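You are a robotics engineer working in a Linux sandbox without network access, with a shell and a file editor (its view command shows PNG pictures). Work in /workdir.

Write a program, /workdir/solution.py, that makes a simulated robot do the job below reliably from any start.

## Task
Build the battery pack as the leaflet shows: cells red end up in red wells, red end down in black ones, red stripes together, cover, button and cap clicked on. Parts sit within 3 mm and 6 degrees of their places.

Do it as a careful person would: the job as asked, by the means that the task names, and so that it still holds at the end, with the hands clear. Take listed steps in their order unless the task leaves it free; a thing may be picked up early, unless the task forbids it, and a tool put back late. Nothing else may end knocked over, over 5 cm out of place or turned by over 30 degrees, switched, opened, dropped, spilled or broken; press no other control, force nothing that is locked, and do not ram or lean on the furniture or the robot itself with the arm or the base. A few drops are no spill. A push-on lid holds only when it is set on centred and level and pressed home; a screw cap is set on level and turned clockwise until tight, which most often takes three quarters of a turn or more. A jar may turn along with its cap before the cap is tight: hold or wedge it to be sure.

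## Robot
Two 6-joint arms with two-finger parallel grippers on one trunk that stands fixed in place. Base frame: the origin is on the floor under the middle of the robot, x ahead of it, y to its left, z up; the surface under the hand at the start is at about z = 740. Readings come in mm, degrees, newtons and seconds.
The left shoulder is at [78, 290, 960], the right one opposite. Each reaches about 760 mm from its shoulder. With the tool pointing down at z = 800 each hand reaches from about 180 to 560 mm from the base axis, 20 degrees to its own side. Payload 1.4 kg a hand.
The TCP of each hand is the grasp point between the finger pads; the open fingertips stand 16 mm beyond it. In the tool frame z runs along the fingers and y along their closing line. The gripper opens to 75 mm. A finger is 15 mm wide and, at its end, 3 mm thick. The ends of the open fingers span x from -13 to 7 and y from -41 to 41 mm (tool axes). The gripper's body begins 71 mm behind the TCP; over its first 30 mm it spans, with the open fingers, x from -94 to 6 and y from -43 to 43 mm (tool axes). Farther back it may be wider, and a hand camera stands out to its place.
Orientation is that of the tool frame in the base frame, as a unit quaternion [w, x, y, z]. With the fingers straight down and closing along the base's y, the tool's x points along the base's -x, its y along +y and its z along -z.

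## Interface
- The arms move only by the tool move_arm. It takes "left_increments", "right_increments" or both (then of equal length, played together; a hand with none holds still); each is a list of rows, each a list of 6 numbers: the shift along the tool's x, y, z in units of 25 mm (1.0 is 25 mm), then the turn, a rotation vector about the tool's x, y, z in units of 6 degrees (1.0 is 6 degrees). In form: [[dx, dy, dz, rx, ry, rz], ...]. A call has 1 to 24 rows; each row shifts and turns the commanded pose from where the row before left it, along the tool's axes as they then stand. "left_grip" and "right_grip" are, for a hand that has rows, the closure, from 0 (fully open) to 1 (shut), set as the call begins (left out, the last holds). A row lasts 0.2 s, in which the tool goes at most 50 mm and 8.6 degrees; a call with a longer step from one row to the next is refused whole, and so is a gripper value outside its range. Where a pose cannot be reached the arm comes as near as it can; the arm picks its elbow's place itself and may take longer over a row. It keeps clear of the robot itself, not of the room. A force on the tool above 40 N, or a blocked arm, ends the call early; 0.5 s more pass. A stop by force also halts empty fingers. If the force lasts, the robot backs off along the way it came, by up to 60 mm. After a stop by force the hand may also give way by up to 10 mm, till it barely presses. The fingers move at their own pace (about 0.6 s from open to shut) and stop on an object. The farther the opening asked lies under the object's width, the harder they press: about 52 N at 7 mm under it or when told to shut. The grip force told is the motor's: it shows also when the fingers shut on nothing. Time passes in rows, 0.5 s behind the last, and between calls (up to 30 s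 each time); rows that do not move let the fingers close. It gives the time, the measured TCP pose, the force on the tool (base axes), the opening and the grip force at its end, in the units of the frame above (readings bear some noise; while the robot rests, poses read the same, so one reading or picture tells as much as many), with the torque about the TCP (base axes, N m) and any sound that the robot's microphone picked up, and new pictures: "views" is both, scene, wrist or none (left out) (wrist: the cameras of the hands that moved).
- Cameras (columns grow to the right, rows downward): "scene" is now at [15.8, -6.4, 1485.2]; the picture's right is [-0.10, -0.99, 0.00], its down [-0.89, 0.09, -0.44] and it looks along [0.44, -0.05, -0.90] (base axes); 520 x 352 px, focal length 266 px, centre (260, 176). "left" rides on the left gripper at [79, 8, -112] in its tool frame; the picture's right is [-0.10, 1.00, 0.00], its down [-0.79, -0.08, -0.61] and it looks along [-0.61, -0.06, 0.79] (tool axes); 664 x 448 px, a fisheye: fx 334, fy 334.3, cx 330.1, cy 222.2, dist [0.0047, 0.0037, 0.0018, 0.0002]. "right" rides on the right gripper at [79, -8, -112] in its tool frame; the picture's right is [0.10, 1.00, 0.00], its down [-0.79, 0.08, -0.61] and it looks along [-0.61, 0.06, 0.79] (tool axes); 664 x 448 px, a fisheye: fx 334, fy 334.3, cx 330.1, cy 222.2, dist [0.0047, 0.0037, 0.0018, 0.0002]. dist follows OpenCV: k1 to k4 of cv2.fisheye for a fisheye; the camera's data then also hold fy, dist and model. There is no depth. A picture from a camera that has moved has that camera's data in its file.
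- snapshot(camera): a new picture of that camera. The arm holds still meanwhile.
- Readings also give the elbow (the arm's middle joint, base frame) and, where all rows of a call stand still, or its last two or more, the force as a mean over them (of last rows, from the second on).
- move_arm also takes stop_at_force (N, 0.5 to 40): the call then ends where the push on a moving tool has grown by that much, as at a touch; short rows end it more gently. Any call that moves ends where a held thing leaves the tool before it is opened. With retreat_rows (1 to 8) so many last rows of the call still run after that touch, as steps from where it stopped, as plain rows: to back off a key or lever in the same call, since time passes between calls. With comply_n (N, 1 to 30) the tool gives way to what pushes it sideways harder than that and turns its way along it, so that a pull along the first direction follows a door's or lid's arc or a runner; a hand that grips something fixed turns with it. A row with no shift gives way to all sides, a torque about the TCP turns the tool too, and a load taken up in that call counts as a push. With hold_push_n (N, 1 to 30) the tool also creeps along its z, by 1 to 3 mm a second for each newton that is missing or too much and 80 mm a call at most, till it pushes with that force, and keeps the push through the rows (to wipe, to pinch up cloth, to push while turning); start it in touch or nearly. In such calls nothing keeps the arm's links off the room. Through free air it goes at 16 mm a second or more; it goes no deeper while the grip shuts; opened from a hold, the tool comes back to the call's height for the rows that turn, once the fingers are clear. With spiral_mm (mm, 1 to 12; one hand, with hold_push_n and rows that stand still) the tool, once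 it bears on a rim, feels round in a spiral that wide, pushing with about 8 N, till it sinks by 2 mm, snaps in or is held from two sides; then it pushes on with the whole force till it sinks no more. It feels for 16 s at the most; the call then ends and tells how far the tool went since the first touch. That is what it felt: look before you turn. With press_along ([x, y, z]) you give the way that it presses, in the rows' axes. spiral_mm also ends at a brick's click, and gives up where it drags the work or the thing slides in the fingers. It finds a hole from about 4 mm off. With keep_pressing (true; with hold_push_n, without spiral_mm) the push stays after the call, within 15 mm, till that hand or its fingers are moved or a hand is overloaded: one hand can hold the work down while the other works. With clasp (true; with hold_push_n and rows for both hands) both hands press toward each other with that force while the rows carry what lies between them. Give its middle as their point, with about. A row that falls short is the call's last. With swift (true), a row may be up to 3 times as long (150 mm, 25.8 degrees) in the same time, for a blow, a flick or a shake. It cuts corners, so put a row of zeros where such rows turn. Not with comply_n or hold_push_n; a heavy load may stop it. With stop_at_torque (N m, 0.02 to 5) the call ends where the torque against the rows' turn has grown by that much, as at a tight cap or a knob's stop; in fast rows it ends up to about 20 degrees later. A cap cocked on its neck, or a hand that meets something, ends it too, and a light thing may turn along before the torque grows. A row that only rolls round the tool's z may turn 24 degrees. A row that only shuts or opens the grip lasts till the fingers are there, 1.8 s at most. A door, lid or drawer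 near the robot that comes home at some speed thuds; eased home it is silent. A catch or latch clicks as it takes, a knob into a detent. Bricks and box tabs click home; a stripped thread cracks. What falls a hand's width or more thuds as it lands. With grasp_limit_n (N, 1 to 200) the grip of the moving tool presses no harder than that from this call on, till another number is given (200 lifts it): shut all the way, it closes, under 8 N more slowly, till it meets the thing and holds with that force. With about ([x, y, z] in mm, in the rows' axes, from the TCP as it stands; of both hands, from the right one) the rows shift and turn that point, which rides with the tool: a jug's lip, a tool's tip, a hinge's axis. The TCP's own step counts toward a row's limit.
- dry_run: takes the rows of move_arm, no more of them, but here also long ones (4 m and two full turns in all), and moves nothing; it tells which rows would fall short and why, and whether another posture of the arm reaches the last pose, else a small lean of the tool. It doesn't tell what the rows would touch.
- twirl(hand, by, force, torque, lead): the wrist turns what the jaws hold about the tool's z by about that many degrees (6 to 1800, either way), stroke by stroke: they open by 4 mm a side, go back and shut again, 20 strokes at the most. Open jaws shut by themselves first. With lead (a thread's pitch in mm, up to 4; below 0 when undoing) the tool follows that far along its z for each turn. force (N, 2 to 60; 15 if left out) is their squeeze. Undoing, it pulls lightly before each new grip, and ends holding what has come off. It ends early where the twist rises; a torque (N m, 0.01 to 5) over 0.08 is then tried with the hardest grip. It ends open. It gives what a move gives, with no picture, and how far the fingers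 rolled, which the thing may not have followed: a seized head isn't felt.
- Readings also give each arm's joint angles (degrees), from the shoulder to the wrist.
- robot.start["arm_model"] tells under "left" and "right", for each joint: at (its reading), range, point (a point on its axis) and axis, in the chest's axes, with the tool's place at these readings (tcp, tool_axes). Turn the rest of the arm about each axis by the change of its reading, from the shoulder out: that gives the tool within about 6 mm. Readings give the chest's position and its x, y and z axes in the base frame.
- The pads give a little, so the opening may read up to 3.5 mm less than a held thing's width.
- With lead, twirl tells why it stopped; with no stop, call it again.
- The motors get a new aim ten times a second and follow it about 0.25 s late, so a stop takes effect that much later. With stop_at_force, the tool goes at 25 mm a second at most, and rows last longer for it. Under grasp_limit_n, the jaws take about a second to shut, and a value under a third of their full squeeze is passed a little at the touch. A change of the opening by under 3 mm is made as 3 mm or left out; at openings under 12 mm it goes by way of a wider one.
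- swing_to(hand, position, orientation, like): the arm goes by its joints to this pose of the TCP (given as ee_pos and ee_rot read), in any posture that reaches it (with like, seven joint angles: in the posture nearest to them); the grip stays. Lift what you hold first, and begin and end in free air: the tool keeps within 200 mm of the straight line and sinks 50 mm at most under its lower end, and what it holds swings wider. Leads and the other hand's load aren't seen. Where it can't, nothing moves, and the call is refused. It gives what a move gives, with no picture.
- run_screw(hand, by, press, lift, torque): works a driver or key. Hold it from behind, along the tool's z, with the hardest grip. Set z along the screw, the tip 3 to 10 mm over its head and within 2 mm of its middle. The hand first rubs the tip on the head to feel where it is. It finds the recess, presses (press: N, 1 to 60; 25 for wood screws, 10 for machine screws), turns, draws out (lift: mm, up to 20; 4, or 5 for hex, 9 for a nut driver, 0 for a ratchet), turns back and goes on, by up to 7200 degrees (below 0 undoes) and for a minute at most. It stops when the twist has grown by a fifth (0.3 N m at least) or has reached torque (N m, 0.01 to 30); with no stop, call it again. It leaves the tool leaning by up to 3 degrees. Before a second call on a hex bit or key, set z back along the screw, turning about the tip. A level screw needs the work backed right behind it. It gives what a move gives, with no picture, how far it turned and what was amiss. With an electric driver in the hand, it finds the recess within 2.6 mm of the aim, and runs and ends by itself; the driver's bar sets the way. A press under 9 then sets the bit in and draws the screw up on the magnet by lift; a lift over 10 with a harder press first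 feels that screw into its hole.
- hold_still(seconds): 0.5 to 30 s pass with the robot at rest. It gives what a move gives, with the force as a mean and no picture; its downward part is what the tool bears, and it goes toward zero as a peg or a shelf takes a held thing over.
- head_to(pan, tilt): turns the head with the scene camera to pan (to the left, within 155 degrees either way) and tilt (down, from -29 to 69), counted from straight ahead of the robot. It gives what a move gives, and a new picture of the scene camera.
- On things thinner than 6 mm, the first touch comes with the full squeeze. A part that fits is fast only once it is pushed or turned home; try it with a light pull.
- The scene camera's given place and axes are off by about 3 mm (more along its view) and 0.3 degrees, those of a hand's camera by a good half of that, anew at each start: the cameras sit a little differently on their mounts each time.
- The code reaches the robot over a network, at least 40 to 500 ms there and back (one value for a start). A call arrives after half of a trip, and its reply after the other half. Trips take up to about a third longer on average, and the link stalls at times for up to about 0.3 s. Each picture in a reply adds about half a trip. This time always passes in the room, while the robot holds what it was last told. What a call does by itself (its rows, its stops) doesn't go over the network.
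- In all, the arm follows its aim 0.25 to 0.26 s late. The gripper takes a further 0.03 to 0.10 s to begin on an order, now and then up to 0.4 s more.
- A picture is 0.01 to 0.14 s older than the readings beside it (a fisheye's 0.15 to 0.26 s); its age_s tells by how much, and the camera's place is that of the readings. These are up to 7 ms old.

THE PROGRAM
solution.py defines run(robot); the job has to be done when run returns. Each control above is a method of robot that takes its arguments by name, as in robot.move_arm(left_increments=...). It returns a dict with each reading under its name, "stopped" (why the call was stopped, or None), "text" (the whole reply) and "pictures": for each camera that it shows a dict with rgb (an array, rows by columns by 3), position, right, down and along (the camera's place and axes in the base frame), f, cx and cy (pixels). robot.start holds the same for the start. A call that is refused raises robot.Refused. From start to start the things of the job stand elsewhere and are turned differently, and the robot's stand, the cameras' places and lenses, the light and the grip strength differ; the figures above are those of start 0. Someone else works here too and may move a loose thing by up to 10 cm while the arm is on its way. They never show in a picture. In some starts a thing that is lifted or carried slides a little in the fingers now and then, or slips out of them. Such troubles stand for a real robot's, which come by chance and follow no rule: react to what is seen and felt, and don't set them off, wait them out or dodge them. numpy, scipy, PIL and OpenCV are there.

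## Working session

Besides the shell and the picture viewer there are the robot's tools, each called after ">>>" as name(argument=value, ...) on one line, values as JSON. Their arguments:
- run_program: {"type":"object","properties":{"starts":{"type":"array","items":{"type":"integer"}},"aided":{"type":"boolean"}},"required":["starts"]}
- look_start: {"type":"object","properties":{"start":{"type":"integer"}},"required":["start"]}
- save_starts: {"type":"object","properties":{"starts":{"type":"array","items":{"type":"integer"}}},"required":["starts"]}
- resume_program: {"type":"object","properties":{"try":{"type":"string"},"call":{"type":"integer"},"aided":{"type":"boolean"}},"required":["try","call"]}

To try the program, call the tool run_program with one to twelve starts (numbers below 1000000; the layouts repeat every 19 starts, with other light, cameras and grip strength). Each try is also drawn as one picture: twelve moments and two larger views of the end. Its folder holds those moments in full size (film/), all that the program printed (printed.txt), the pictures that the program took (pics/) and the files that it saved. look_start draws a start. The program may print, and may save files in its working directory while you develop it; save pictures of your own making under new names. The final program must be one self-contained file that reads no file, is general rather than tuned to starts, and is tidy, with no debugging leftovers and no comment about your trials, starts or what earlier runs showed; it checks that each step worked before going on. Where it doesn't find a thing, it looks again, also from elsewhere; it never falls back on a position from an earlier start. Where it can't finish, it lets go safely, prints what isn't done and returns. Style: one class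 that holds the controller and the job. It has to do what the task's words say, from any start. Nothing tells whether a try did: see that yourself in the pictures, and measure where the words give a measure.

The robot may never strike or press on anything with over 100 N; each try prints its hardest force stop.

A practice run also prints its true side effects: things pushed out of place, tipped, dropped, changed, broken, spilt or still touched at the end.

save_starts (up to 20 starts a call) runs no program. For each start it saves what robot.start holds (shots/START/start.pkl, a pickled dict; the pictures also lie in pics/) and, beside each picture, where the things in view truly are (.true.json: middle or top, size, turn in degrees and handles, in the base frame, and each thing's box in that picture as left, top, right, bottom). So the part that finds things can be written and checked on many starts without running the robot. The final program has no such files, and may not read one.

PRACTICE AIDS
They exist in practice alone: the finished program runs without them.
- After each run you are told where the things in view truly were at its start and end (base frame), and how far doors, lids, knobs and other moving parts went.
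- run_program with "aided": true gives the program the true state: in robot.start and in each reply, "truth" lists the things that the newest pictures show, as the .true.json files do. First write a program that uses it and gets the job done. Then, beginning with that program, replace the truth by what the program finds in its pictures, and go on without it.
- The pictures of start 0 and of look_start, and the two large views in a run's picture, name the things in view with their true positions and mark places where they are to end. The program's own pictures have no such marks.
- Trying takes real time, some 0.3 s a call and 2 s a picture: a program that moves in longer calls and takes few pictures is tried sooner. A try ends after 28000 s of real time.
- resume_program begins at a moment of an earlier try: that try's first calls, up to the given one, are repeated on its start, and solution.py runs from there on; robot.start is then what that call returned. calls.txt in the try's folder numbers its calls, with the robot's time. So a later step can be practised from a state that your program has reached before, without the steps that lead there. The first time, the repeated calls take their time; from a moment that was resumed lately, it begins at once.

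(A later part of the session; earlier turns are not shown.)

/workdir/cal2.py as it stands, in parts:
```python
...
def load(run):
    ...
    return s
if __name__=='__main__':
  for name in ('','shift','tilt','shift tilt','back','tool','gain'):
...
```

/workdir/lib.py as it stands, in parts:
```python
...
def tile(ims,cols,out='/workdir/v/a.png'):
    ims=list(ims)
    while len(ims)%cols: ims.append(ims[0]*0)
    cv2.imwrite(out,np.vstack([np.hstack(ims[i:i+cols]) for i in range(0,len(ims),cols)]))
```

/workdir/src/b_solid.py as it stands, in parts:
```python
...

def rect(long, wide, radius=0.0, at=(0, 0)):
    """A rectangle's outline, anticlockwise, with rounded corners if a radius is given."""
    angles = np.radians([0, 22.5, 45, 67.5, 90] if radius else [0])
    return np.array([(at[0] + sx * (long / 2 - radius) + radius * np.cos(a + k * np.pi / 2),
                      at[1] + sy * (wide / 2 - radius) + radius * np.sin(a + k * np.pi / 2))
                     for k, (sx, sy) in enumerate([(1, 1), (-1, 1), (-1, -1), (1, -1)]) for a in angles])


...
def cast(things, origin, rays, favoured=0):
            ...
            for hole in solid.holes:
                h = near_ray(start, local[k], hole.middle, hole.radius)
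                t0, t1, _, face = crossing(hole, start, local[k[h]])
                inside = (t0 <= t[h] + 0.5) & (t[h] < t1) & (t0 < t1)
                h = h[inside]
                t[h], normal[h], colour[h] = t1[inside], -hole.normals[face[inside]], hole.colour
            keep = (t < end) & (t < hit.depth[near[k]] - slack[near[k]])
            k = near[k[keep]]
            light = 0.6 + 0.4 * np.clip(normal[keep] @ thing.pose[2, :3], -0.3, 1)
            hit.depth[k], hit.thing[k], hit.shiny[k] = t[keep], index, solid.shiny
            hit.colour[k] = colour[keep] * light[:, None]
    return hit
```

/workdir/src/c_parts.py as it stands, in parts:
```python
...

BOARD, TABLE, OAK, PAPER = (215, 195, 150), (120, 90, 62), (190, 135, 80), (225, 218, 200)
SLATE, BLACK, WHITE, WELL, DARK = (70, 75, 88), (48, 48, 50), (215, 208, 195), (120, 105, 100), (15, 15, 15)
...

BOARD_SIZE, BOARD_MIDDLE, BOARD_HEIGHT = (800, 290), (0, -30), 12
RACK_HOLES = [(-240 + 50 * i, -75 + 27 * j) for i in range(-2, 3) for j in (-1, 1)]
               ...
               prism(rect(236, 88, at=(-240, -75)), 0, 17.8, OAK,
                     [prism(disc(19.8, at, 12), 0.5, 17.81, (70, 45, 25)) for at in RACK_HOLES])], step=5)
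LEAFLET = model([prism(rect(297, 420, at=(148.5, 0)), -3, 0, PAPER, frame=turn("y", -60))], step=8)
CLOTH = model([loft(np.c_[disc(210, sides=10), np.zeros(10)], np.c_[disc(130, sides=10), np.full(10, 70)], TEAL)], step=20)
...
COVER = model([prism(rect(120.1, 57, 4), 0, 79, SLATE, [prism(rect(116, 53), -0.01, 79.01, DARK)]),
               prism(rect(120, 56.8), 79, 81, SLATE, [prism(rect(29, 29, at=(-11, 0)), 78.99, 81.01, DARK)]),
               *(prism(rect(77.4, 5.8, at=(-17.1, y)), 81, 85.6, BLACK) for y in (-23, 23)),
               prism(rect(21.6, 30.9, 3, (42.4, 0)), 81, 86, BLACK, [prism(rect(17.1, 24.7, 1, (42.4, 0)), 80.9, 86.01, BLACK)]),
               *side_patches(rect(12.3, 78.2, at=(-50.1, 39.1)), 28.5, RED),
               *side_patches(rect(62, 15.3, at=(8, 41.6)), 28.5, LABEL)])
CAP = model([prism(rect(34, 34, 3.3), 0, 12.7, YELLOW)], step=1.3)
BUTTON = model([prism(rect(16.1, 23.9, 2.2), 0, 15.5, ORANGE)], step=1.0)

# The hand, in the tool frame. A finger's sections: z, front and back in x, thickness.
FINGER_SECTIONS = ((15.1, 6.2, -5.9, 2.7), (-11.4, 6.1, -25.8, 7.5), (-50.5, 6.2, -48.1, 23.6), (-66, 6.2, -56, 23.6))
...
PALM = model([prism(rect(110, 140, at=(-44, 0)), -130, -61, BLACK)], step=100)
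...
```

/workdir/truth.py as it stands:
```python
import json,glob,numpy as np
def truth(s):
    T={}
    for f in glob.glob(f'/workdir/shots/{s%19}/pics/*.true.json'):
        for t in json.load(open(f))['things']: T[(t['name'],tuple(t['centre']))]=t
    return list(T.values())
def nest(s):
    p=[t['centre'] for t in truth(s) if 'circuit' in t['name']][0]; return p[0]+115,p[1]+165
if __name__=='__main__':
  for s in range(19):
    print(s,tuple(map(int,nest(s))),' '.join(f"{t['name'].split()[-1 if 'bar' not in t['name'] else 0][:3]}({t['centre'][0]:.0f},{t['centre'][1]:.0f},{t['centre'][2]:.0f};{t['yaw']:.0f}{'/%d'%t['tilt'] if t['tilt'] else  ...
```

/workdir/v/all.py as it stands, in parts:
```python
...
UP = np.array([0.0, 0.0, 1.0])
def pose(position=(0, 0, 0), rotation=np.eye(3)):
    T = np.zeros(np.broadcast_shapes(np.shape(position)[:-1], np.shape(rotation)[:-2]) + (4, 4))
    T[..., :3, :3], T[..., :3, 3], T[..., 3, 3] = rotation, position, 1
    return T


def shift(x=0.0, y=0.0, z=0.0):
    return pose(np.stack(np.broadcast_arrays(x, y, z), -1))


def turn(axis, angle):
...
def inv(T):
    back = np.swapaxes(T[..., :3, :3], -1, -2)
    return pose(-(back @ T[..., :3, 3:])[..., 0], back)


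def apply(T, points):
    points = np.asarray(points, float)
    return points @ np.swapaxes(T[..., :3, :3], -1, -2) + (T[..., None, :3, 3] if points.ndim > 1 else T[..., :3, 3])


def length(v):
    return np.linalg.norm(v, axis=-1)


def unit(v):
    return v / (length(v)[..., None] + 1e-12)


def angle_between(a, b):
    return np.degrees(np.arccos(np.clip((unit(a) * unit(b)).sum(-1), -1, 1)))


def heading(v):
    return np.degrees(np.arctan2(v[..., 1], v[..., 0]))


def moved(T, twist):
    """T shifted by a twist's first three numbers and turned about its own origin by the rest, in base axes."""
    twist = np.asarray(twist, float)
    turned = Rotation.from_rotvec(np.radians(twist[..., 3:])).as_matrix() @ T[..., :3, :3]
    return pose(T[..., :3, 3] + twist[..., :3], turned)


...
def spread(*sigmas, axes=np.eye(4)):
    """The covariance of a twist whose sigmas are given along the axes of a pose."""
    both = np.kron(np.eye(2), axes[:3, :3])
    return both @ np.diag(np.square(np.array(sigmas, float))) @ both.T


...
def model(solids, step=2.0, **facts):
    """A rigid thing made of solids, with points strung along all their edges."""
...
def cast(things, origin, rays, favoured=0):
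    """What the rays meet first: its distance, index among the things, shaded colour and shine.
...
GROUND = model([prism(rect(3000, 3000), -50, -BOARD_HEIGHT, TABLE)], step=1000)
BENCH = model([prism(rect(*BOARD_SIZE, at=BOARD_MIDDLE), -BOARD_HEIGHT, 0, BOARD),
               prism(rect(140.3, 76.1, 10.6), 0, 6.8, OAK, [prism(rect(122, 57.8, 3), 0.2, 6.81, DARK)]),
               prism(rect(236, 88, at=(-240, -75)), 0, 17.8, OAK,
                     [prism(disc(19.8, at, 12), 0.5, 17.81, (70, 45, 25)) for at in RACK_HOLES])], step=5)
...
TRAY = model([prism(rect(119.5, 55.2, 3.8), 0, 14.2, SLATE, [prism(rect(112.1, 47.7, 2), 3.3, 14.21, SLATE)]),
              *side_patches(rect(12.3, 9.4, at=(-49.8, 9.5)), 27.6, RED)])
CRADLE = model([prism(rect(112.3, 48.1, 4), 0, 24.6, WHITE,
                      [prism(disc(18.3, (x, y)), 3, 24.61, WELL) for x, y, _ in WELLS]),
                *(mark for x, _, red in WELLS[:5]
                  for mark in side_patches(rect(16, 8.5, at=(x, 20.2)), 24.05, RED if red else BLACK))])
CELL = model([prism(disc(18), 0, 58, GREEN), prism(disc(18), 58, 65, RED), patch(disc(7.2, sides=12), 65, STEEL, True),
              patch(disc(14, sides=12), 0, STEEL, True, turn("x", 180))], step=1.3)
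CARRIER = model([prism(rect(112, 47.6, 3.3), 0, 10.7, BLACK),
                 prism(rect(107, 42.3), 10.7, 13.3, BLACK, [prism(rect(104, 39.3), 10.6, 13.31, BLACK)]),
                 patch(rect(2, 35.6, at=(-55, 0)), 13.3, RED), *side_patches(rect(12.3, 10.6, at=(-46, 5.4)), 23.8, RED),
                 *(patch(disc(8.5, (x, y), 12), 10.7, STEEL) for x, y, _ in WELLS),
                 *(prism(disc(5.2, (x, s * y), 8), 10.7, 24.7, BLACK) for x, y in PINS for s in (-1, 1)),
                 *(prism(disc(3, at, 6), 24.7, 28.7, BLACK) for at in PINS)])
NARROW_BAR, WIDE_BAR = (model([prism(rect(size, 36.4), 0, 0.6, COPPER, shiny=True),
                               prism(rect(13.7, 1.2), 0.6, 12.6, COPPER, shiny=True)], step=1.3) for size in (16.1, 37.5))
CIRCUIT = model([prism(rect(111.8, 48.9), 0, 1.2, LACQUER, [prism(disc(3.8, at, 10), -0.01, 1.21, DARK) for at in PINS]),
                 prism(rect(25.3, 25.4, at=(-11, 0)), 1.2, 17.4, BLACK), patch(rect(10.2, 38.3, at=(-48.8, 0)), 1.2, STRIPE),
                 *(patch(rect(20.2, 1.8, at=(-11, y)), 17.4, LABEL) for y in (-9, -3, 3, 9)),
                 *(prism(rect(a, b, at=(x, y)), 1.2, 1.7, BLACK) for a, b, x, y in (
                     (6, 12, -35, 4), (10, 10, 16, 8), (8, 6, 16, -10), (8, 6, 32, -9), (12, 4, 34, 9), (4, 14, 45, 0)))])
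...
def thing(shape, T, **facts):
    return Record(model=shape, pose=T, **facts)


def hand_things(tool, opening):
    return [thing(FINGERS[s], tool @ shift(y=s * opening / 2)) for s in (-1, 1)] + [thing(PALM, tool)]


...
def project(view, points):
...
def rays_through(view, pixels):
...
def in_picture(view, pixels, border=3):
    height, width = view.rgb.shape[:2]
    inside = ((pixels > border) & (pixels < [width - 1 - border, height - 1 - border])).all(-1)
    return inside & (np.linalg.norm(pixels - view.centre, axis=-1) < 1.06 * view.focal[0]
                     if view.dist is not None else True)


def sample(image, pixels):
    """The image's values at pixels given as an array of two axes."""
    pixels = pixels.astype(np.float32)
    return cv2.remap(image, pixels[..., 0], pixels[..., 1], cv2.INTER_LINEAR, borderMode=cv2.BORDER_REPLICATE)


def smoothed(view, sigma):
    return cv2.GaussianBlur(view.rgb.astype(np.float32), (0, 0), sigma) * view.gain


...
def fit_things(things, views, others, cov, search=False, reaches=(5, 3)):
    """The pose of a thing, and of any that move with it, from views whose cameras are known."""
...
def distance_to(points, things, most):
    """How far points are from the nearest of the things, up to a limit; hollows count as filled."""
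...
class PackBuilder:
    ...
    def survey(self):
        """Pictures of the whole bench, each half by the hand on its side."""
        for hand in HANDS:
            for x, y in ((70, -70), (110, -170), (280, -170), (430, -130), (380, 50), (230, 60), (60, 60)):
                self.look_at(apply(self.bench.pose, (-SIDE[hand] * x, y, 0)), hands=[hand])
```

```bash
cd /workdir; cat >> lib.py <<'E'
def survey_data(s):
    D=pickle.load(open(glob.glob(f'/workdir/runs/0{"09" if s<10 else "10"}_start{s}/survey.pkl')[0],'rb'))
    for v in D['V']: v.blockers=hand_things(v.tool,v.opening)
    D['scene'].blockers=[]
    D['fix']=D['bench']@inv(shift(*nest(s),752)@turn('z',-90))   # true frame -> frame of the run
    return D
E
cat > top2.py <<'E'
from lib import *
def mosaic(D,x0=-520,x1=640,y0=-280,y1=260,px=1.2,z=0):
    X,Y=np.meshgrid(np.arange(x0,x1,px),np.arange(y1,y0,-px)); P=apply(D['bench'],np.stack([X,Y,0*X+z],-1).reshape(-1,3))
    best=np.full(len(P),1e9); out=np.zeros((len(P),3))
    for v in D['V']:
        p=project(v,P); d=length((P-v.pose[:3,3])[:,:2]); ok=in_picture(v,p)
        gx,gy=np.meshgrid(np.arange(0,664,4),np.arange(0,448,4)); m=(cast(v.blockers,v.pose[:3,3],rays_through(v,np.c_[gx.ravel(),gy.ravel()])).thing>=0).reshape(gx.shape).astype('u1')
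        m[-28:,35:135]=1; m=cv2.dilate(m,np.ones((7,7)))
        ok&=sample(m.astype('f4'),(p/4).reshape(*X.shape,2)).ravel()<.1
        k=ok&(d<best); best[k]=d[k]; out[k]=sample(smoothed(v,.5),p.reshape(*X.shape,2)).reshape(-1,3)[k]
    return out.reshape(*X.shape,3).clip(0,255).astype('u1')[...,::-1].copy()
if __name__=='__main__':
    ims=[]
    for s in map(int,sys.argv[1:]):
        im=mosaic(survey_data(s),x0=-60,x1=680,px=1.5); cv2.putText(im,str(s),(3,16),0,.6,(0,255,255),2); ims.append(im)
    tile(ims,4)
E
time python top2.py $(seq 0 18)
```

```text
real	0m9.132s
user	0m17.395s
sys	0m0.494s
```

View /workdir/v/a.png

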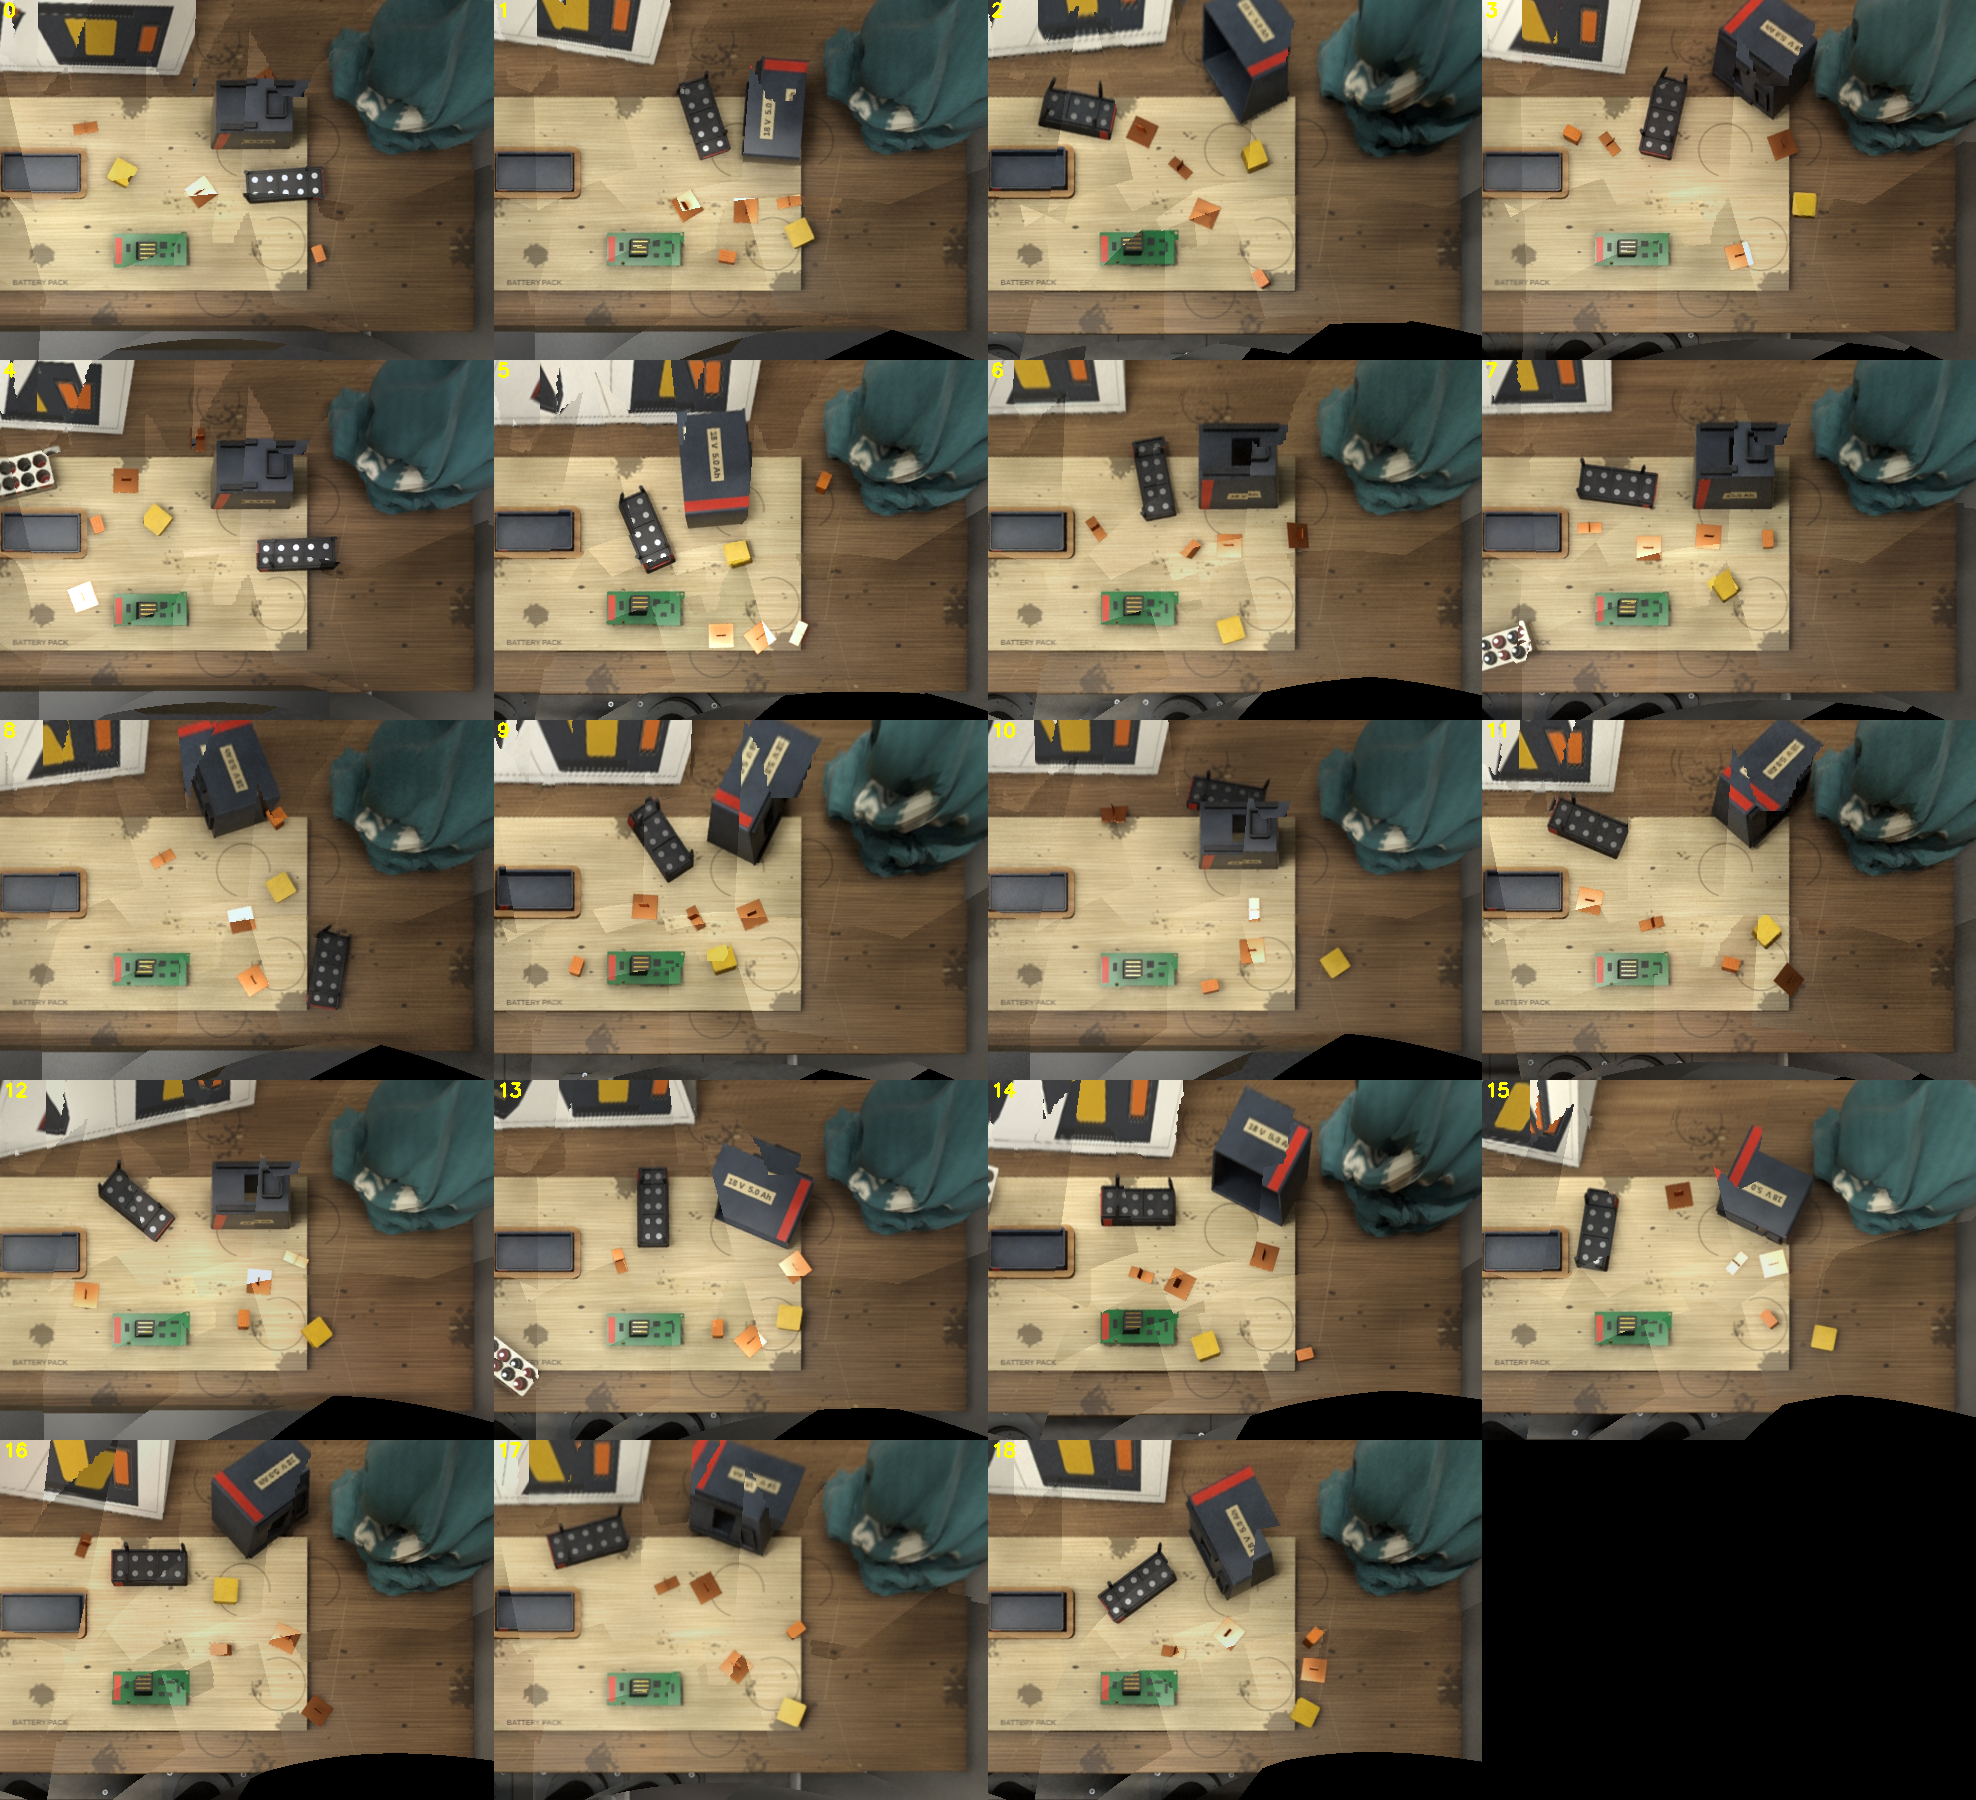

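```bash
cd /workdir; cat truth.py; cat > t.py <<'E'
from lib import *
import c_tmp
E
cat > t.py <<'E'
from lib import *
from collections import defaultdict
np.set_printoptions(precision=2)
M={'cell cradle':CRADLE,'lithium cell':CELL,'contact carrier':CARRIER,'narrow bus bar':NARROW_BAR,'wide bus bar':WIDE_BAR,'circuit board':CIRCUIT}
import builtins
names={v:k for k,v in globals().items() if isinstance(v,tuple) and len(v)==3 and k.isupper() and all(isinstance(x,int) for x in v)}
acc=defaultdict(list)
for s in range(19):
    D=survey_data(s); th=[thing(BENCH,D['bench']),thing(GROUND,D['bench']),thing(TRAY,D['bench'])]
    for t in truth(s):
        if t['name'] not in M or t['tilt'] not in(0,180): continue
        m=M[t['name']]; T=pose(t['centre'])@turn('z',t['yaw'])@turn('x',t['tilt'])@shift(z=-(m.middle[2]+(.6 if m is CARRIER else 0)))
        th.append(thing(m,D['fix']@T))
    for v in D['V']:
        px=np.stack(np.meshgrid(np.arange(100,600,3),np.arange(10,330,3)),-1); h=cast(th+v.blockers,v.pose[:3,3],rays_through(v,px.reshape(-1,2)))
        col=h.colour.reshape(*px.shape[:2],3).astype('f4'); flat=(cv2.dilate(col,np.ones((3,3)))-cv2.erode(col,np.ones((3,3)))).max(-1).ravel()<12
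        im=smoothed(v,.7)[px[...,1],px[...,0]].reshape(-1,3); ok=flat&(h.depth<480)&(h.thing<len(th))&(h.thing>=0)
        f=lambda c:np.c_[np.log((c[:,0]+12)/(c[:,1]+12)),np.log((c[:,1]+12)/(c[:,2]+12)),np.log(c[:,1]+12)]
        for i in np.unique(h.thing[ok]):
            for so in {tuple(x.colour) for s_ in th[i].model.solids for x in (s_,*s_.holes)}:
                r=h.colour/so; k=ok&(h.thing==i)&(np.ptp(r,axis=1)<1e-6)&(r[:,0]<1.001)&(r[:,0]>.47)
                for nm,kk in(('top',k&(r[:,0]>.9)),('side',k&(r[:,0]<.9))):
                    if kk.any(): acc[[n for n,x in globals().items() if x is th[i].model and n.isupper()][0],names.get(tuple(map(int,so)),so),nm].append(np.c_[f(im[kk])-f(h.colour[kk]),im[kk]][::max(1,kk.sum()//40)])
for k,a in sorted(acc.items(),key=str):
    a=np.vstack(a)
    if len(a)>60: p=np.percentile(a,[5,50,95],axis=0); print(k,len(a),'u',p[:,0],'v',p[:,1],'w',p[:,2],p[1,3:].round())
E
time python t.py
```

```text
import json,glob,numpy as np
def truth(s):
    T={}
    for f in glob.glob(f'/workdir/shots/{s%19}/pics/*.true.json'):
        for t in json.load(open(f))['things']: T[(t['name'],tuple(t['centre']))]=t
    return list(T.values())
def nest(s):
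    p=[t['centre'] for t in truth(s) if 'circuit' in t['name']][0]; return p[0]+115,p[1]+165
if __name__=='__main__':
  for s in range(19):
    print(s,tuple(map(int,nest(s))),' '.join(f"{t['name'].split()[-1 if 'bar' not in t['name'] else 0][:3]}({t['centre'][0]:.0f},{t['centre'][1]:.0f},{t['centre'][2]:.0f};{t['yaw']:.0f}{'/%d'%t['tilt'] if t['tilt'] else ''})" for t in truth(s) if 'circuit' not in t['name'] and ('lithium' not in t['name'] or t['tilt'] not in (0,180) or t['centre'][2]!=784)))
('BENCH', 'BOARD', 'top') 10900 u [-0.04 -0.    0.02] v [-0.03 -0.    0.03] w [-0.4  -0.01  0.11] [212. 193. 148.]
('BENCH', 'OAK', 'side') 1442 u [0.02 0.06 0.09] v [0.08 0.14 0.19] w [-0.46 -0.3  -0.14] [87. 57. 27.]
('BENCH', 'OAK', 'top') 8508 u [-0.12 -0.09 -0.06] v [-0.13 -0.08 -0.03] w [-0.14  0.07  0.25] [186. 146.  95.]
('BENCH', (np.float64(70.0), np.float64(45.0), np.float64(25.0)), 'side') 363 u [-0.04  0.    0.06] v [0.08 0.15 0.26] w [0.01 0.17 0.36] [53. 34. 15.]
('BENCH', (np.float64(70.0), np.float64(45.0), np.float64(25.0)), 'top') 388 u [-0.28 -0.27 -0.24] v [-0.23 -0.2  -0.17] w [0.66 0.81 0.95] [130. 117.  90.]
('CARRIER', 'BLACK', 'side') 215 u [0.03 0.08 0.16] v [0.1  0.16 0.26] w [-0.23  0.04  0.28] [33. 30. 25.]
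('CARRIER', 'BLACK', 'top') 5394 u [-0.03  0.    0.04] v [0.02 0.05 0.08] w [-0.13  0.16  0.36] [59. 59. 58.]
('CELL', 'GREEN', 'side') 19221 u [0.3  0.42 0.61] v [-0.06  0.01  0.07] w [-0.32 -0.03  0.19] [59. 81. 43.]
('CELL', 'RED', 'top') 291 u [-0.57 -0.24 -0.05] v [-0.07  0.01  0.08] w [0.07 0.31 0.73] [224.  93.  78.]
('CELL', 'STEEL', 'top') 1449 u [-0.06 -0.01  0.02] v [-0.04  0.01  0.04] w [-0.17  0.19  0.55] [182. 183. 181.]
('CIRCUIT', 'BLACK', 'side') 252 u [-0.28 -0.12  0.01] v [0.11 0.26 0.36] w [-0.57 -0.33 -0.07] [14. 17. 11.]
('CIRCUIT', 'BLACK', 'top') 232 u [-0.01  0.08  0.13] v [0.06 0.3  0.43] w [0.26 0.59 0.87] [104.  96.  75.]
('CIRCUIT', 'LACQUER', 'top') 5085 u [-0.    0.38  0.69] v [-0.4  -0.21 -0.04] w [-0.15  0.03  0.23] [ 74. 135.  86.]
('CIRCUIT', 'STRIPE', 'top') 601 u [-0.33 -0.15  0.04] v [-0.05 -0.02  0.04] w [-0.13  0.09  0.31] [223. 100.  85.]
('CRADLE', 'WELL', 'side') 3675 u [-0.08 -0.    0.14] v [0.07 0.11 0.15] w [-0.28 -0.02  0.19] [71. 61. 51.]
('CRADLE', 'WELL', 'top') 420 u [-0.16 -0.02  0.59] v [-0.06 -0.    0.09] w [-0.72 -0.18  0.82] [128.  86.  80.]
('CRADLE', 'WHITE', 'side') 2278 u [0.04 0.07 0.12] v [0.13 0.19 0.25] w [-0.4  -0.15  0.03] [119. 106.  79.]
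('CRADLE', 'WHITE', 'top') 1264 u [-0.07 -0.02 -0.  ] v [-0.02  0.03  0.05] w [-0.03  0.11  0.23] [235. 233. 212.]
('GROUND', 'TABLE', 'top') 10905 u [-0.27 -0.07 -0.02] v [-0.31 -0.06  0.02] w [-0.5   0.04  0.7 ] [116.  94.  70.]
('NARROW_BAR', 'COPPER', 'top') 1121 u [-0.61 -0.1  -0.02] v [-0.47 -0.01  0.03] w [-0.24  0.21  1.05] [168. 101.  52.]
('TRAY', 'SLATE', 'top') 7039 u [-0.01  0.02  0.05] v [0.05 0.08 0.12] w [-0.09  0.12  0.28] [82. 86. 92.]
('WIDE_BAR', 'COPPER', 'top') 6047 u [-0.61 -0.09 -0.03] v [-0.54 -0.01  0.02] w [-0.26  0.19  1.05] [167.  99.  51.]
real	0m15.508s
user	0m15.471s
sys	0m0.196s
```

```bash
cd /workdir; python - <<'E'
p='src/c_parts.py'; s=open(p).read()
a=s.index('BOARD, TABLE, OAK'); b=s.index('BOARD_SIZE')
s=s[:a]+'''BOARD, TABLE, OAK, PAPER = (215, 195, 150), (118, 93, 68), (186, 146, 95), (225, 218, 200)
SLATE, BLACK, WHITE, WELL, DARK = (80, 85, 92), (57, 57, 56), (232, 228, 208), (122, 108, 104), (20, 20, 20)
RED, GREEN, LACQUER, STRIPE, TEAL = (215, 78, 64), (100, 150, 93), (62, 132, 77), (225, 92, 78), (50, 90, 90)
COPPER, YELLOW, ORANGE, STEEL, LABEL = (155, 88, 44), (215, 175, 45), (238, 128, 50), (175, 175, 175), (200, 175, 115)

'''+s[b:]
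s=s.replace("(70, 45, 25)","(100, 75, 45)")
open(p,'w').write(s)
p='src/b_solid.py'; s=open(p).read()
s=s.replace('''            light = 0.6 + 0.4 * np.clip(normal[keep] @ thing.pose[2, :3], -0.3, 1)
''','''            sky = np.clip(normal[keep] @ thing.pose[2, :3], -0.3, 1)[:, None]
''').replace("hit.colour[k] = colour[keep] * light[:, None]","hit.colour[k] = colour[keep] * (sky + (1 - sky) * SIDE_LIGHT)")
s=s.replace('''def rect(long''','''SIDE_LIGHT = np.array([0.58, 0.54, 0.45])  # on an upright face, as a share of the light on a level one


def rect(long''',1)
open(p,'w').write(s)
E
grep -n "def model" -A22 src/b_solid.py | head -5
```

```text
55:def model(solids, step=2.0, **facts):
56-    """A rigid thing made of solids, with points strung along all their edges."""
57-    columns = []
58-    for solid in solids:
59-        for piece in (solid, *solid.holes):
```

```bash
cd /workdir; cat >> src/f_find.py <<'E'
# ---------------------------------------------------------------- finding loose parts

GLARE = np.array([-5.5, -3.0, 2.2])  # how a tone changes under full glare
UNLIKE = 5.0  # the most that a pixel can differ from a tone
TABLE_TOP = np.stack(np.meshgrid(np.arange(-540, 541, 5), np.arange(-230, 251, 5)), -1)  # in the bench's frame


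def tone(rgb):
    """A colour as two hues and a brightness, each in units of its usual scatter."""
    r, g, b = np.moveaxis(np.log(np.asarray(rgb, np.float32) + 12), -1, 0)
    return np.stack([(r - g) / 0.1, (g - b) / 0.15, g / 0.45], -1)


def mismatch(seen, expected, shiny=False):
    change = seen - expected
    glare = np.clip(change @ GLARE / (GLARE @ GLARE), 0, np.where(shiny, 1.0, 0.3))
    return np.minimum(0.5 * ((change - glare[..., None] * GLARE) ** 2).sum(-1) + 2.5 * glare, UNLIKE)


def level_at(bench, points):
    """The height of the board or the table under points."""
    on_board = (abs(apply(inv(bench), points)[..., :2] - BOARD_MIDDLE) < np.divide(BOARD_SIZE, 2)).all(-1)
    return bench[2, 3] - BOARD_HEIGHT * ~on_board


def unexplained(view, known):
    """A half-size picture: its tones, how ill the known things explain them, and how far off those things are."""
    seen = tone(smoothed(view, 0.8)[::2, ::2])
    pixels = np.stack(np.meshgrid(np.arange(0, view.rgb.shape[1], 4), np.arange(0, view.rgb.shape[0], 4)), -1)
    things = [*known, *view.blockers]
    hit = cast(things, view.pose[:3, 3], rays_through(view, pixels.reshape(-1, 2)))
    motley = np.array([t.model is LEAFLET or t.model is CLOTH or t.model is PALM for t in things] + [True])[hit.thing]
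    maps = np.c_[tone(hit.colour), hit.shiny, motley, hit.depth.clip(0, 3000)].reshape(*pixels.shape[:2], 6)
    maps = np.pad(maps.repeat(2, 0).repeat(2, 1), ((2, 2), (2, 2), (0, 0)), "edge").astype(np.float32)
    height, width = seen.shape[:2]
    near = [maps[i:i + height, j:j + width] for i, j in ((2, 2), (1, 1), (1, 4), (4, 1), (4, 4))]
    misfit = np.min([np.minimum(mismatch(seen, m[..., :3], m[..., 3] > 0), UNLIKE - 3.5 * m[..., 4]) for m in near], 0)
    depth = np.where(in_picture(view, np.indices((height, width)).transpose(1, 2, 0)[..., ::-1] * 2), near[0][..., 5], 0)
    return Record(view=view, image=np.dstack([seen, misfit]).astype(np.float32), depth=depth.astype(np.float32))


def read_off(evidence, points):
    """The tone and the misfit at points, given in two axes, and whether each point is in sight."""
    pixels = project(evidence.view, points) / 2
    values = sample(evidence.image, pixels)
    return values[..., :3], values[..., 3], length(points - evidence.view.pose[:3, 3]) < sample(evidence.depth, pixels) + 7


def skin(shape, rest):
    """Points all over a part that rests this way round, with their outward directions and tones."""
    low, high = apply(rest, shape.corners).min(0), apply(rest, shape.corners).max(0)
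    rest, size = pose(-(low + high) / 2) @ rest, high - low
    filled = Record(**{**vars(shape), "solids": [Record(**{**vars(s), "holes": ()}) for s in shape.solids]})
    step, columns = np.sqrt((size[0] * size[1] + 2 * size[2] * size[:2].sum()) / 150), []
    for normal in np.vstack([np.eye(3), -np.eye(3)[:2]]):
        counts = np.where(normal == 0, np.ceil(size / step), 1).astype(int)
        grid = (np.indices(counts).reshape(3, -1).T + 0.5) / counts * size - size / 2
        rays = unit(grid - 3000 * normal)
        outer, inner = (cast([thing(m, rest)], 3000 * normal, rays) for m in (filled, shape))
        k = np.flatnonzero(inner.thing == 0)
        area = np.prod((size / counts)[normal == 0])
        columns.append((3000 * normal + rays[k] * outer.depth[k, None], np.tile(area * normal, (len(k), 1)),
                        tone(inner.colour[k]), inner.shiny[k]))
    points, normals, tones, shiny = (np.concatenate(c) for c in zip(*columns))
    return Record(rest=rest, size=size, points=points, normals=normals, tones=tones, shiny=shiny)


def colour_gain(surface, poses, evidences):
    """By how much a part at each of the poses would explain the pictures better, and the area of it in sight."""
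    points, gain, area = apply(poses, surface.points), 0, 0
    for evidence in evidences:
        seen, misfit, in_sight = read_off(evidence, points)
        toward = unit(apply(inv(poses), evidence.view.pose[:3, 3]))
        weight = np.maximum(toward @ surface.normals.T, 0) * in_sight / len(evidences)
        gain += (weight * np.clip(misfit - mismatch(seen, surface.tones, surface.shiny), -3, 3)).sum(1)
        area += weight.sum(1)
    return gain, area


def likely_spots(surfaces, evidences, bench, count):
    """Where on the table top the pictures show a part's colours."""
    floor = apply(bench, np.dstack([TABLE_TOP, np.zeros(TABLE_TOP.shape[:2])]))
    floor[..., 2], best = level_at(bench, floor), -np.inf
    for surface in surfaces[::2]:
        usual = np.argsort(-(mismatch(surface.tones[:, None], surface.tones) < 1) * abs(surface.normals).sum(1)).T
        usual = [np.argmax(((mismatch(surface.tones[:, None], surface.tones) < 0.5) * length(surface.normals))[:, part].sum(1))
                 for part in (surface.normals[:, 2] > 0, surface.normals[:, 2] == 0)]
        total, weight = 0, 0.3
        for evidence in evidences:
            points = floor + UP * (surface.size[2] / 2 + surface.points[:, 2].mean())
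            seen, misfit, in_sight = read_off(evidence, points)
            share = in_sight * (300 / length(points - evidence.view.pose[:3, 3])).clip(0, 1) ** 4
            fit = np.min([mismatch(seen, surface.tones[k], surface.shiny[k]) for k in usual], 0)
            total, weight = total + share * np.clip(misfit - fit, -2, 3), weight + share
        best = np.maximum(best, cv2.GaussianBlur(total / weight, (0, 0), surface.size[:2].min() / 20))
    spots = []
    while len(spots) < count and best.max() > 0.25:
        spots.append(floor[np.unravel_index(best.argmax(), best.shape)])
        best[length((floor - spots[-1])[..., :2]) < max(17, 0.55 * surfaces[0].size[:2].max())] = 0
    return spots


def colour_pose(surface, spot, evidences, bench, count=120):
    """The pose near a spot at which a part's colours best explain the pictures: first level, then free."""
    rng, reach = np.random.default_rng(0), 0.2 * surface.size[:2].max()
    best = pose(spot) @ turn("z", np.arange(0, 360, 15))
    for shrink, free in ((1, 0), (0.7, 0), (0.5, 0), (0.3, 0), (0.3, 1), (0.2, 0.7), (0.13, 0.45), (0.08, 0.3), (0.05, 0.2)):
        twists = rng.standard_normal((count, 6)) * [reach * shrink, reach * shrink, 4 * free, 9 * free, 9 * free, 20 * shrink]
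        poses = moved(best[np.arange(count) % len(best)], twists)
        poses[::4] = poses[::4] @ turn("z", 90 * rng.integers(1, 4, count // 4))
        if not free:
            poses[:, 2, 3] = level_at(bench, poses[:, :3, 3]) + surface.size[2] / 2
        poses = np.vstack([poses, best[:3]]) if shrink < 1 else poses
        gain, area = colour_gain(surface, poses, evidences)
        order = np.argsort(-gain * (0.97 + 0.03 * (poses[:, 2, 2] > 0.9999)))[:int(3 + 12 * shrink)]
        best = poses[order]
    return Record(pose=best[0] @ surface.rest, gain=gain[order[0]], area=area[order[0]])


def nearest_evidence(evidences, point, count=5):
    """The pictures that show a point from nearest by."""
    around = point + np.array([[(0, 0, 0), (15, 0, 0), (-15, 0, 0), (0, 15, 0), (0, -15, 0)]])
    showing = [e for e in evidences if read_off(e, around)[2].mean() > 0.5]
    return sorted(showing, key=lambda e: length(e.view.pose[:3, 3] - point))[:count]


def overlap(a, b):
    """Whether two things would have to share room."""
    return any(distance_to(apply(s.pose, 0.7 * s.model.points[::3] + 0.3 * s.model.middle), [t], 5).min() < -1
               or length(apply(s.pose, s.model.middle) - apply(t.pose, t.model.middle)) < 12 for s, t in ((a, b), (b, a)))


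def resting_pose(shape, T, views, known, bench):
    """A loose part's pose by its edges. It lies level on the board or the table unless they clearly say otherwise."""
    free = fit_things([thing(shape, T)], views, known, spread(3, 3, 3, 5, 5, 5), True, (4, 3))
    middle, axes = apply(free.pose, shape.middle), np.vstack([free.pose[:3, :3].T, -free.pose[:3, :3].T])
    top = axes[axes[:, 2].argmax()]
    T = moved(free.pose @ pose(shape.middle), np.r_[0, 0, 0, unit(np.cross(top, UP)) * angle_between(top, UP)]) @ pose(-shape.middle)
    T[2, 3] += level_at(bench, middle) - apply(T, shape.corners)[:, 2].min()
    level = fit_things([thing(shape, T)], views, known, spread(2, 2, 0.4, 0.1, 0.1, 4), True, (4, 3))
    return level if level.support > free.support - 0.04 and angle_between(top, UP) < 8 or level.support > free.support else free


def find_parts(wanted, views, known, bench):
    """Looks for parts all over the table top. wanted lists one model for each part."""
    evidences, guesses, found = [unexplained(view, known) for view in views], [], []
    for shape in {id(shape): shape for shape in wanted}.values():
        surfaces = [skin(shape, rest) for rest in shape.rests]
        for spot in likely_spots(surfaces, evidences, bench, sum(w is shape for w in wanted) + 4):
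            near = nearest_evidence(evidences, spot + UP * shape.high[2] * 0.7)
            guesses += [Record(shape=shape, views=[e.view for e in near], **vars(colour_pose(surface, spot, near, bench)))
                        for surface in surfaces if near]
    for guess in sorted(guesses, key=lambda guess: -guess.gain):
        part = thing(guess.shape, guess.pose)
        missing = sum(w is guess.shape for w in wanted) - sum(t.model is guess.shape for t in found)
        if missing and guess.gain > 0.7 * guess.area and not any(overlap(part, t) for t in found):
            fit = resting_pose(guess.shape, guess.pose, guess.views[:4], known + found, bench)
            TRACE.append((guess, fit))
            if fit.support > 0.4:
                found.append(thing(guess.shape, fit.pose))
    return found


TRACE = []


E
python - <<'E'
p='/workdir/src/f_find.py'; s=open(p).read()
s=s.replace("        usual = np.argsort(-(mismatch(surface.tones[:, None], surface.tones) < 1) * abs(surface.normals).sum(1)).T\n","")
open(p,'w').write(s)
p='/workdir/src/c_parts.py'; s=open(p).read()
s=s.replace('''# The hand, in the tool frame.''','''for part, name, rests in ((CRADLE, "cradle", ()), (CELL, "cell", (180, 90)), (CARRIER, "contact carrier", ()),
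                          (NARROW_BAR, "narrow bus bar", ()), (WIDE_BAR, "wide bus bar", ()), (CIRCUIT, "circuit board", ()),
                          (COVER, "cover", (90, -90)), (BUTTON, "button", ()), (CAP, "cap", ())):
    part.name, part.rests = name, turn("x", np.array([0, *rests]))

# The hand, in the tool frame.''')
open(p,'w').write(s)
E
cat > ft.py <<'E'
from lib import *
import os
NM={'cell cradle':CRADLE,'lithium cell':CELL,'contact carrier':CARRIER,'narrow bus bar':NARROW_BAR,'wide bus bar':WIDE_BAR,'circuit board':CIRCUIT}
def furn(D):
    b=D['bench']; return [thing(BENCH,b),thing(GROUND,b),thing(LEAFLET,D['leaf']),thing(CLOTH,b@shift(545,130,-12)),thing(TRAY,b)]
if __name__=='__main__':
  for s in map(int,sys.argv[1:]):
    D=survey_data(s); known=furn(D); found=[]; t0=time.time(); TRACE.clear()
    for group in ([COVER,CRADLE,CIRCUIT]+[CELL]*10,[CARRIER,CAP,BUTTON,NARROW_BAR,WIDE_BAR,WIDE_BAR]):
        found+=find_parts(group,D['V'],known+found,D['bench'])
    pickle.dump([(t.model.name,t.pose) for t in found],open(f'v/found{s}.pkl','wb'))
    msg=[]; tr=[t for t in truth(s) if t['name'] in NM]
    for t in tr:
        m=NM[t['name']]; c=apply(D['fix'],t['centre']); o=[f for f in found if f.model is m]
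        if not o: msg.append('MISSING '+m.name); continue
        f=min(o,key=lambda f:length(apply(f.pose,m.middle)-c)); e=apply(f.pose,m.middle)-c; tl=angle_between(f.pose[:3,2],UP)
        dy=0 if m is CELL else (heading(f.pose[:3,0])-t['yaw']+90)%(360 if m in(CARRIER,CIRCUIT) else 180)-90
        if length(e)>2.2 or abs(tl-t['tilt'])>2.5 or abs(dy)>3: msg.append(f"{m.name} e{e} tilt {tl:.0f}/{t['tilt']} dyaw {dy:.0f}")
    print(s,len(found),'%.0fs'%(time.time()-t0),' | '.join(msg))
    print('    ',' '.join(f"{g.shape.name[:3]}:{g.gain/g.area:.1f}/{f.support:.2f}"+('' if abs(f.pose[2,:3]).max()>.9995 else '/t%.0f'%np.degrees(np.arccos(abs(f.pose[2,:3]).max()))) for g,f in TRACE if g.shape is not CELL or f.support<.55),flush=True)
E
export OMP_NUM_THREADS=1; (python ft.py 0 1 2 > v/o1.txt 2>&1 & python ft.py 7 8 10 > v/o2.txt 2>&1; wait); cat v/o1.txt v/o2.txt
```

```text
0 17 24s cell e[-54.1 -48.2   0.3] tilt 0/0 dyaw 0 | cell e[ 58.9 -37.8   0.3] tilt 180/0 dyaw 0 | wide bus bar e[ 0.7 -1.9 -1. ] tilt 0/0 dyaw -0 | wide bus bar e[ 0.2 -0.1 -0.3] tilt 0/0 dyaw -90
     cov:2.2/0.80 cra:0.9/0.89 cir:0.9/0.80 con:2.5/0.86 wid:2.9/0.80 cap:1.7/0.70 nar:2.7/0.89 wid:2.3/0.94 but:2.4/0.88
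1 16 24s MISSING cradle | cell e[95.6 96.4 12. ] tilt 180/0 dyaw 0 | cell e[ 54.1 -44.5   0.2] tilt 180/0 dyaw 0 | narrow bus bar e[-86.1  87.1   0.2] tilt 0/0 dyaw -20 | wide bus bar e[-0.1 -0.3 -0.3] tilt 0/0 dyaw -90
     cov:2.4/0.75 cir:1.0/0.77 con:2.4/0.87 wid:2.7/0.90 cap:2.3/0.87 wid:2.2/0.70 nar:2.3/0.50 but:1.7/0.64/t38
2 18 26s cell e[  67.9 -122.8   12.1] tilt 180/0 dyaw 0 | wide bus bar e[-0.2 -0.3  0.1] tilt 0/0 dyaw -89
     cov:2.2/0.50/t6 cir:1.8/0.74 cra:1.0/0.90 con:2.5/0.84 cap:2.6/0.82 wid:2.8/0.93 wid:2.9/0.72 nar:2.7/0.91 but:2.3/0.81
7 17 24s cradle e[ 238.7 -185.3  -14.8] tilt 2/0 dyaw -24 | cell e[ 0.1 50.   0.1] tilt 0/180 dyaw 0 | cell e[ 97.  -25.2  12.3] tilt 180/0 dyaw 0 | wide bus bar e[ 0.   0.2 -0.5] tilt 0/0 dyaw 89 | wide bus bar e[ 0.4  0.4 -0.7] tilt 0/0 dyaw 90
     cov:2.5/0.86 cra:1.3/0.42/t2 cir:1.1/0.75 con:1.4/0.86 wid:2.6/0.68 cap:2.3/0.80 wid:2.2/0.68 nar:2.6/0.84 but:2.6/0.85
8 16 34s cell e[  0.3 -50.   -0. ] tilt 0/180 dyaw 0 | cell e[ 0.3 49.9 -0.1] tilt 0/0 dyaw 0 | wide bus bar e[ 0.4 -0.1 -1.1] tilt 0/0 dyaw 90 | wide bus bar e[91.5 16.7 -1.1] tilt 0/0 dyaw -19 | MISSING circuit board
     cov:2.5/0.76/t6 cra:0.9/0.84 cir:2.7/0.00 cir:1.9/0.00 cir:2.8/0.30 cir:2.3/0.24 cel:1.5/0.23/t22 cel:1.7/0.31/t38 cel:1.5/0.24/t29 cel:1.7/0.31/t27 cel:1.7/0.27 cir:2.6/0.20/t32 cel:1.9/0.27/t45 cel:1.8/0.28/t46 cel:1.8/0.25/t47 cel:1.3/0.37/t7 cel:1.6/0.31/t45 cel:1.4/0.22/t40 cel:1.5/0.24/t45 cel:1.6/0.27 cel:1.5/0.27/t38 cel:1.6/0.30/t40 cel:1.3/0.34/t45 cel:0.8/0.39 con:2.2/0.72/t11 wid:2.9/0.79 cap:2.4/0.76 wid:2.4/0.69/t19 nar:2.6/0.87 but:1.6/0.46/t17
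10 18 25s cell e[ 34.  -82.    0.5] tilt 180/0 dyaw 0 | narrow bus bar e[145.7 211.5  -3.3] tilt 0/0 dyaw -84 | wide bus bar e[0.1 0.3 0.3] tilt 0/0 dyaw 90 | wide bus bar e[0.1 0.2 0.7] tilt 28/29 dyaw 90
     cov:2.3/0.77 cra:0.8/0.87 cir:0.9/0.74 con:2.2/0.73/t12 cap:2.7/0.93 wid:1.9/0.70 wid:2.5/0.66/t28 nar:2.6/0.66 but:2.2/0.80
```

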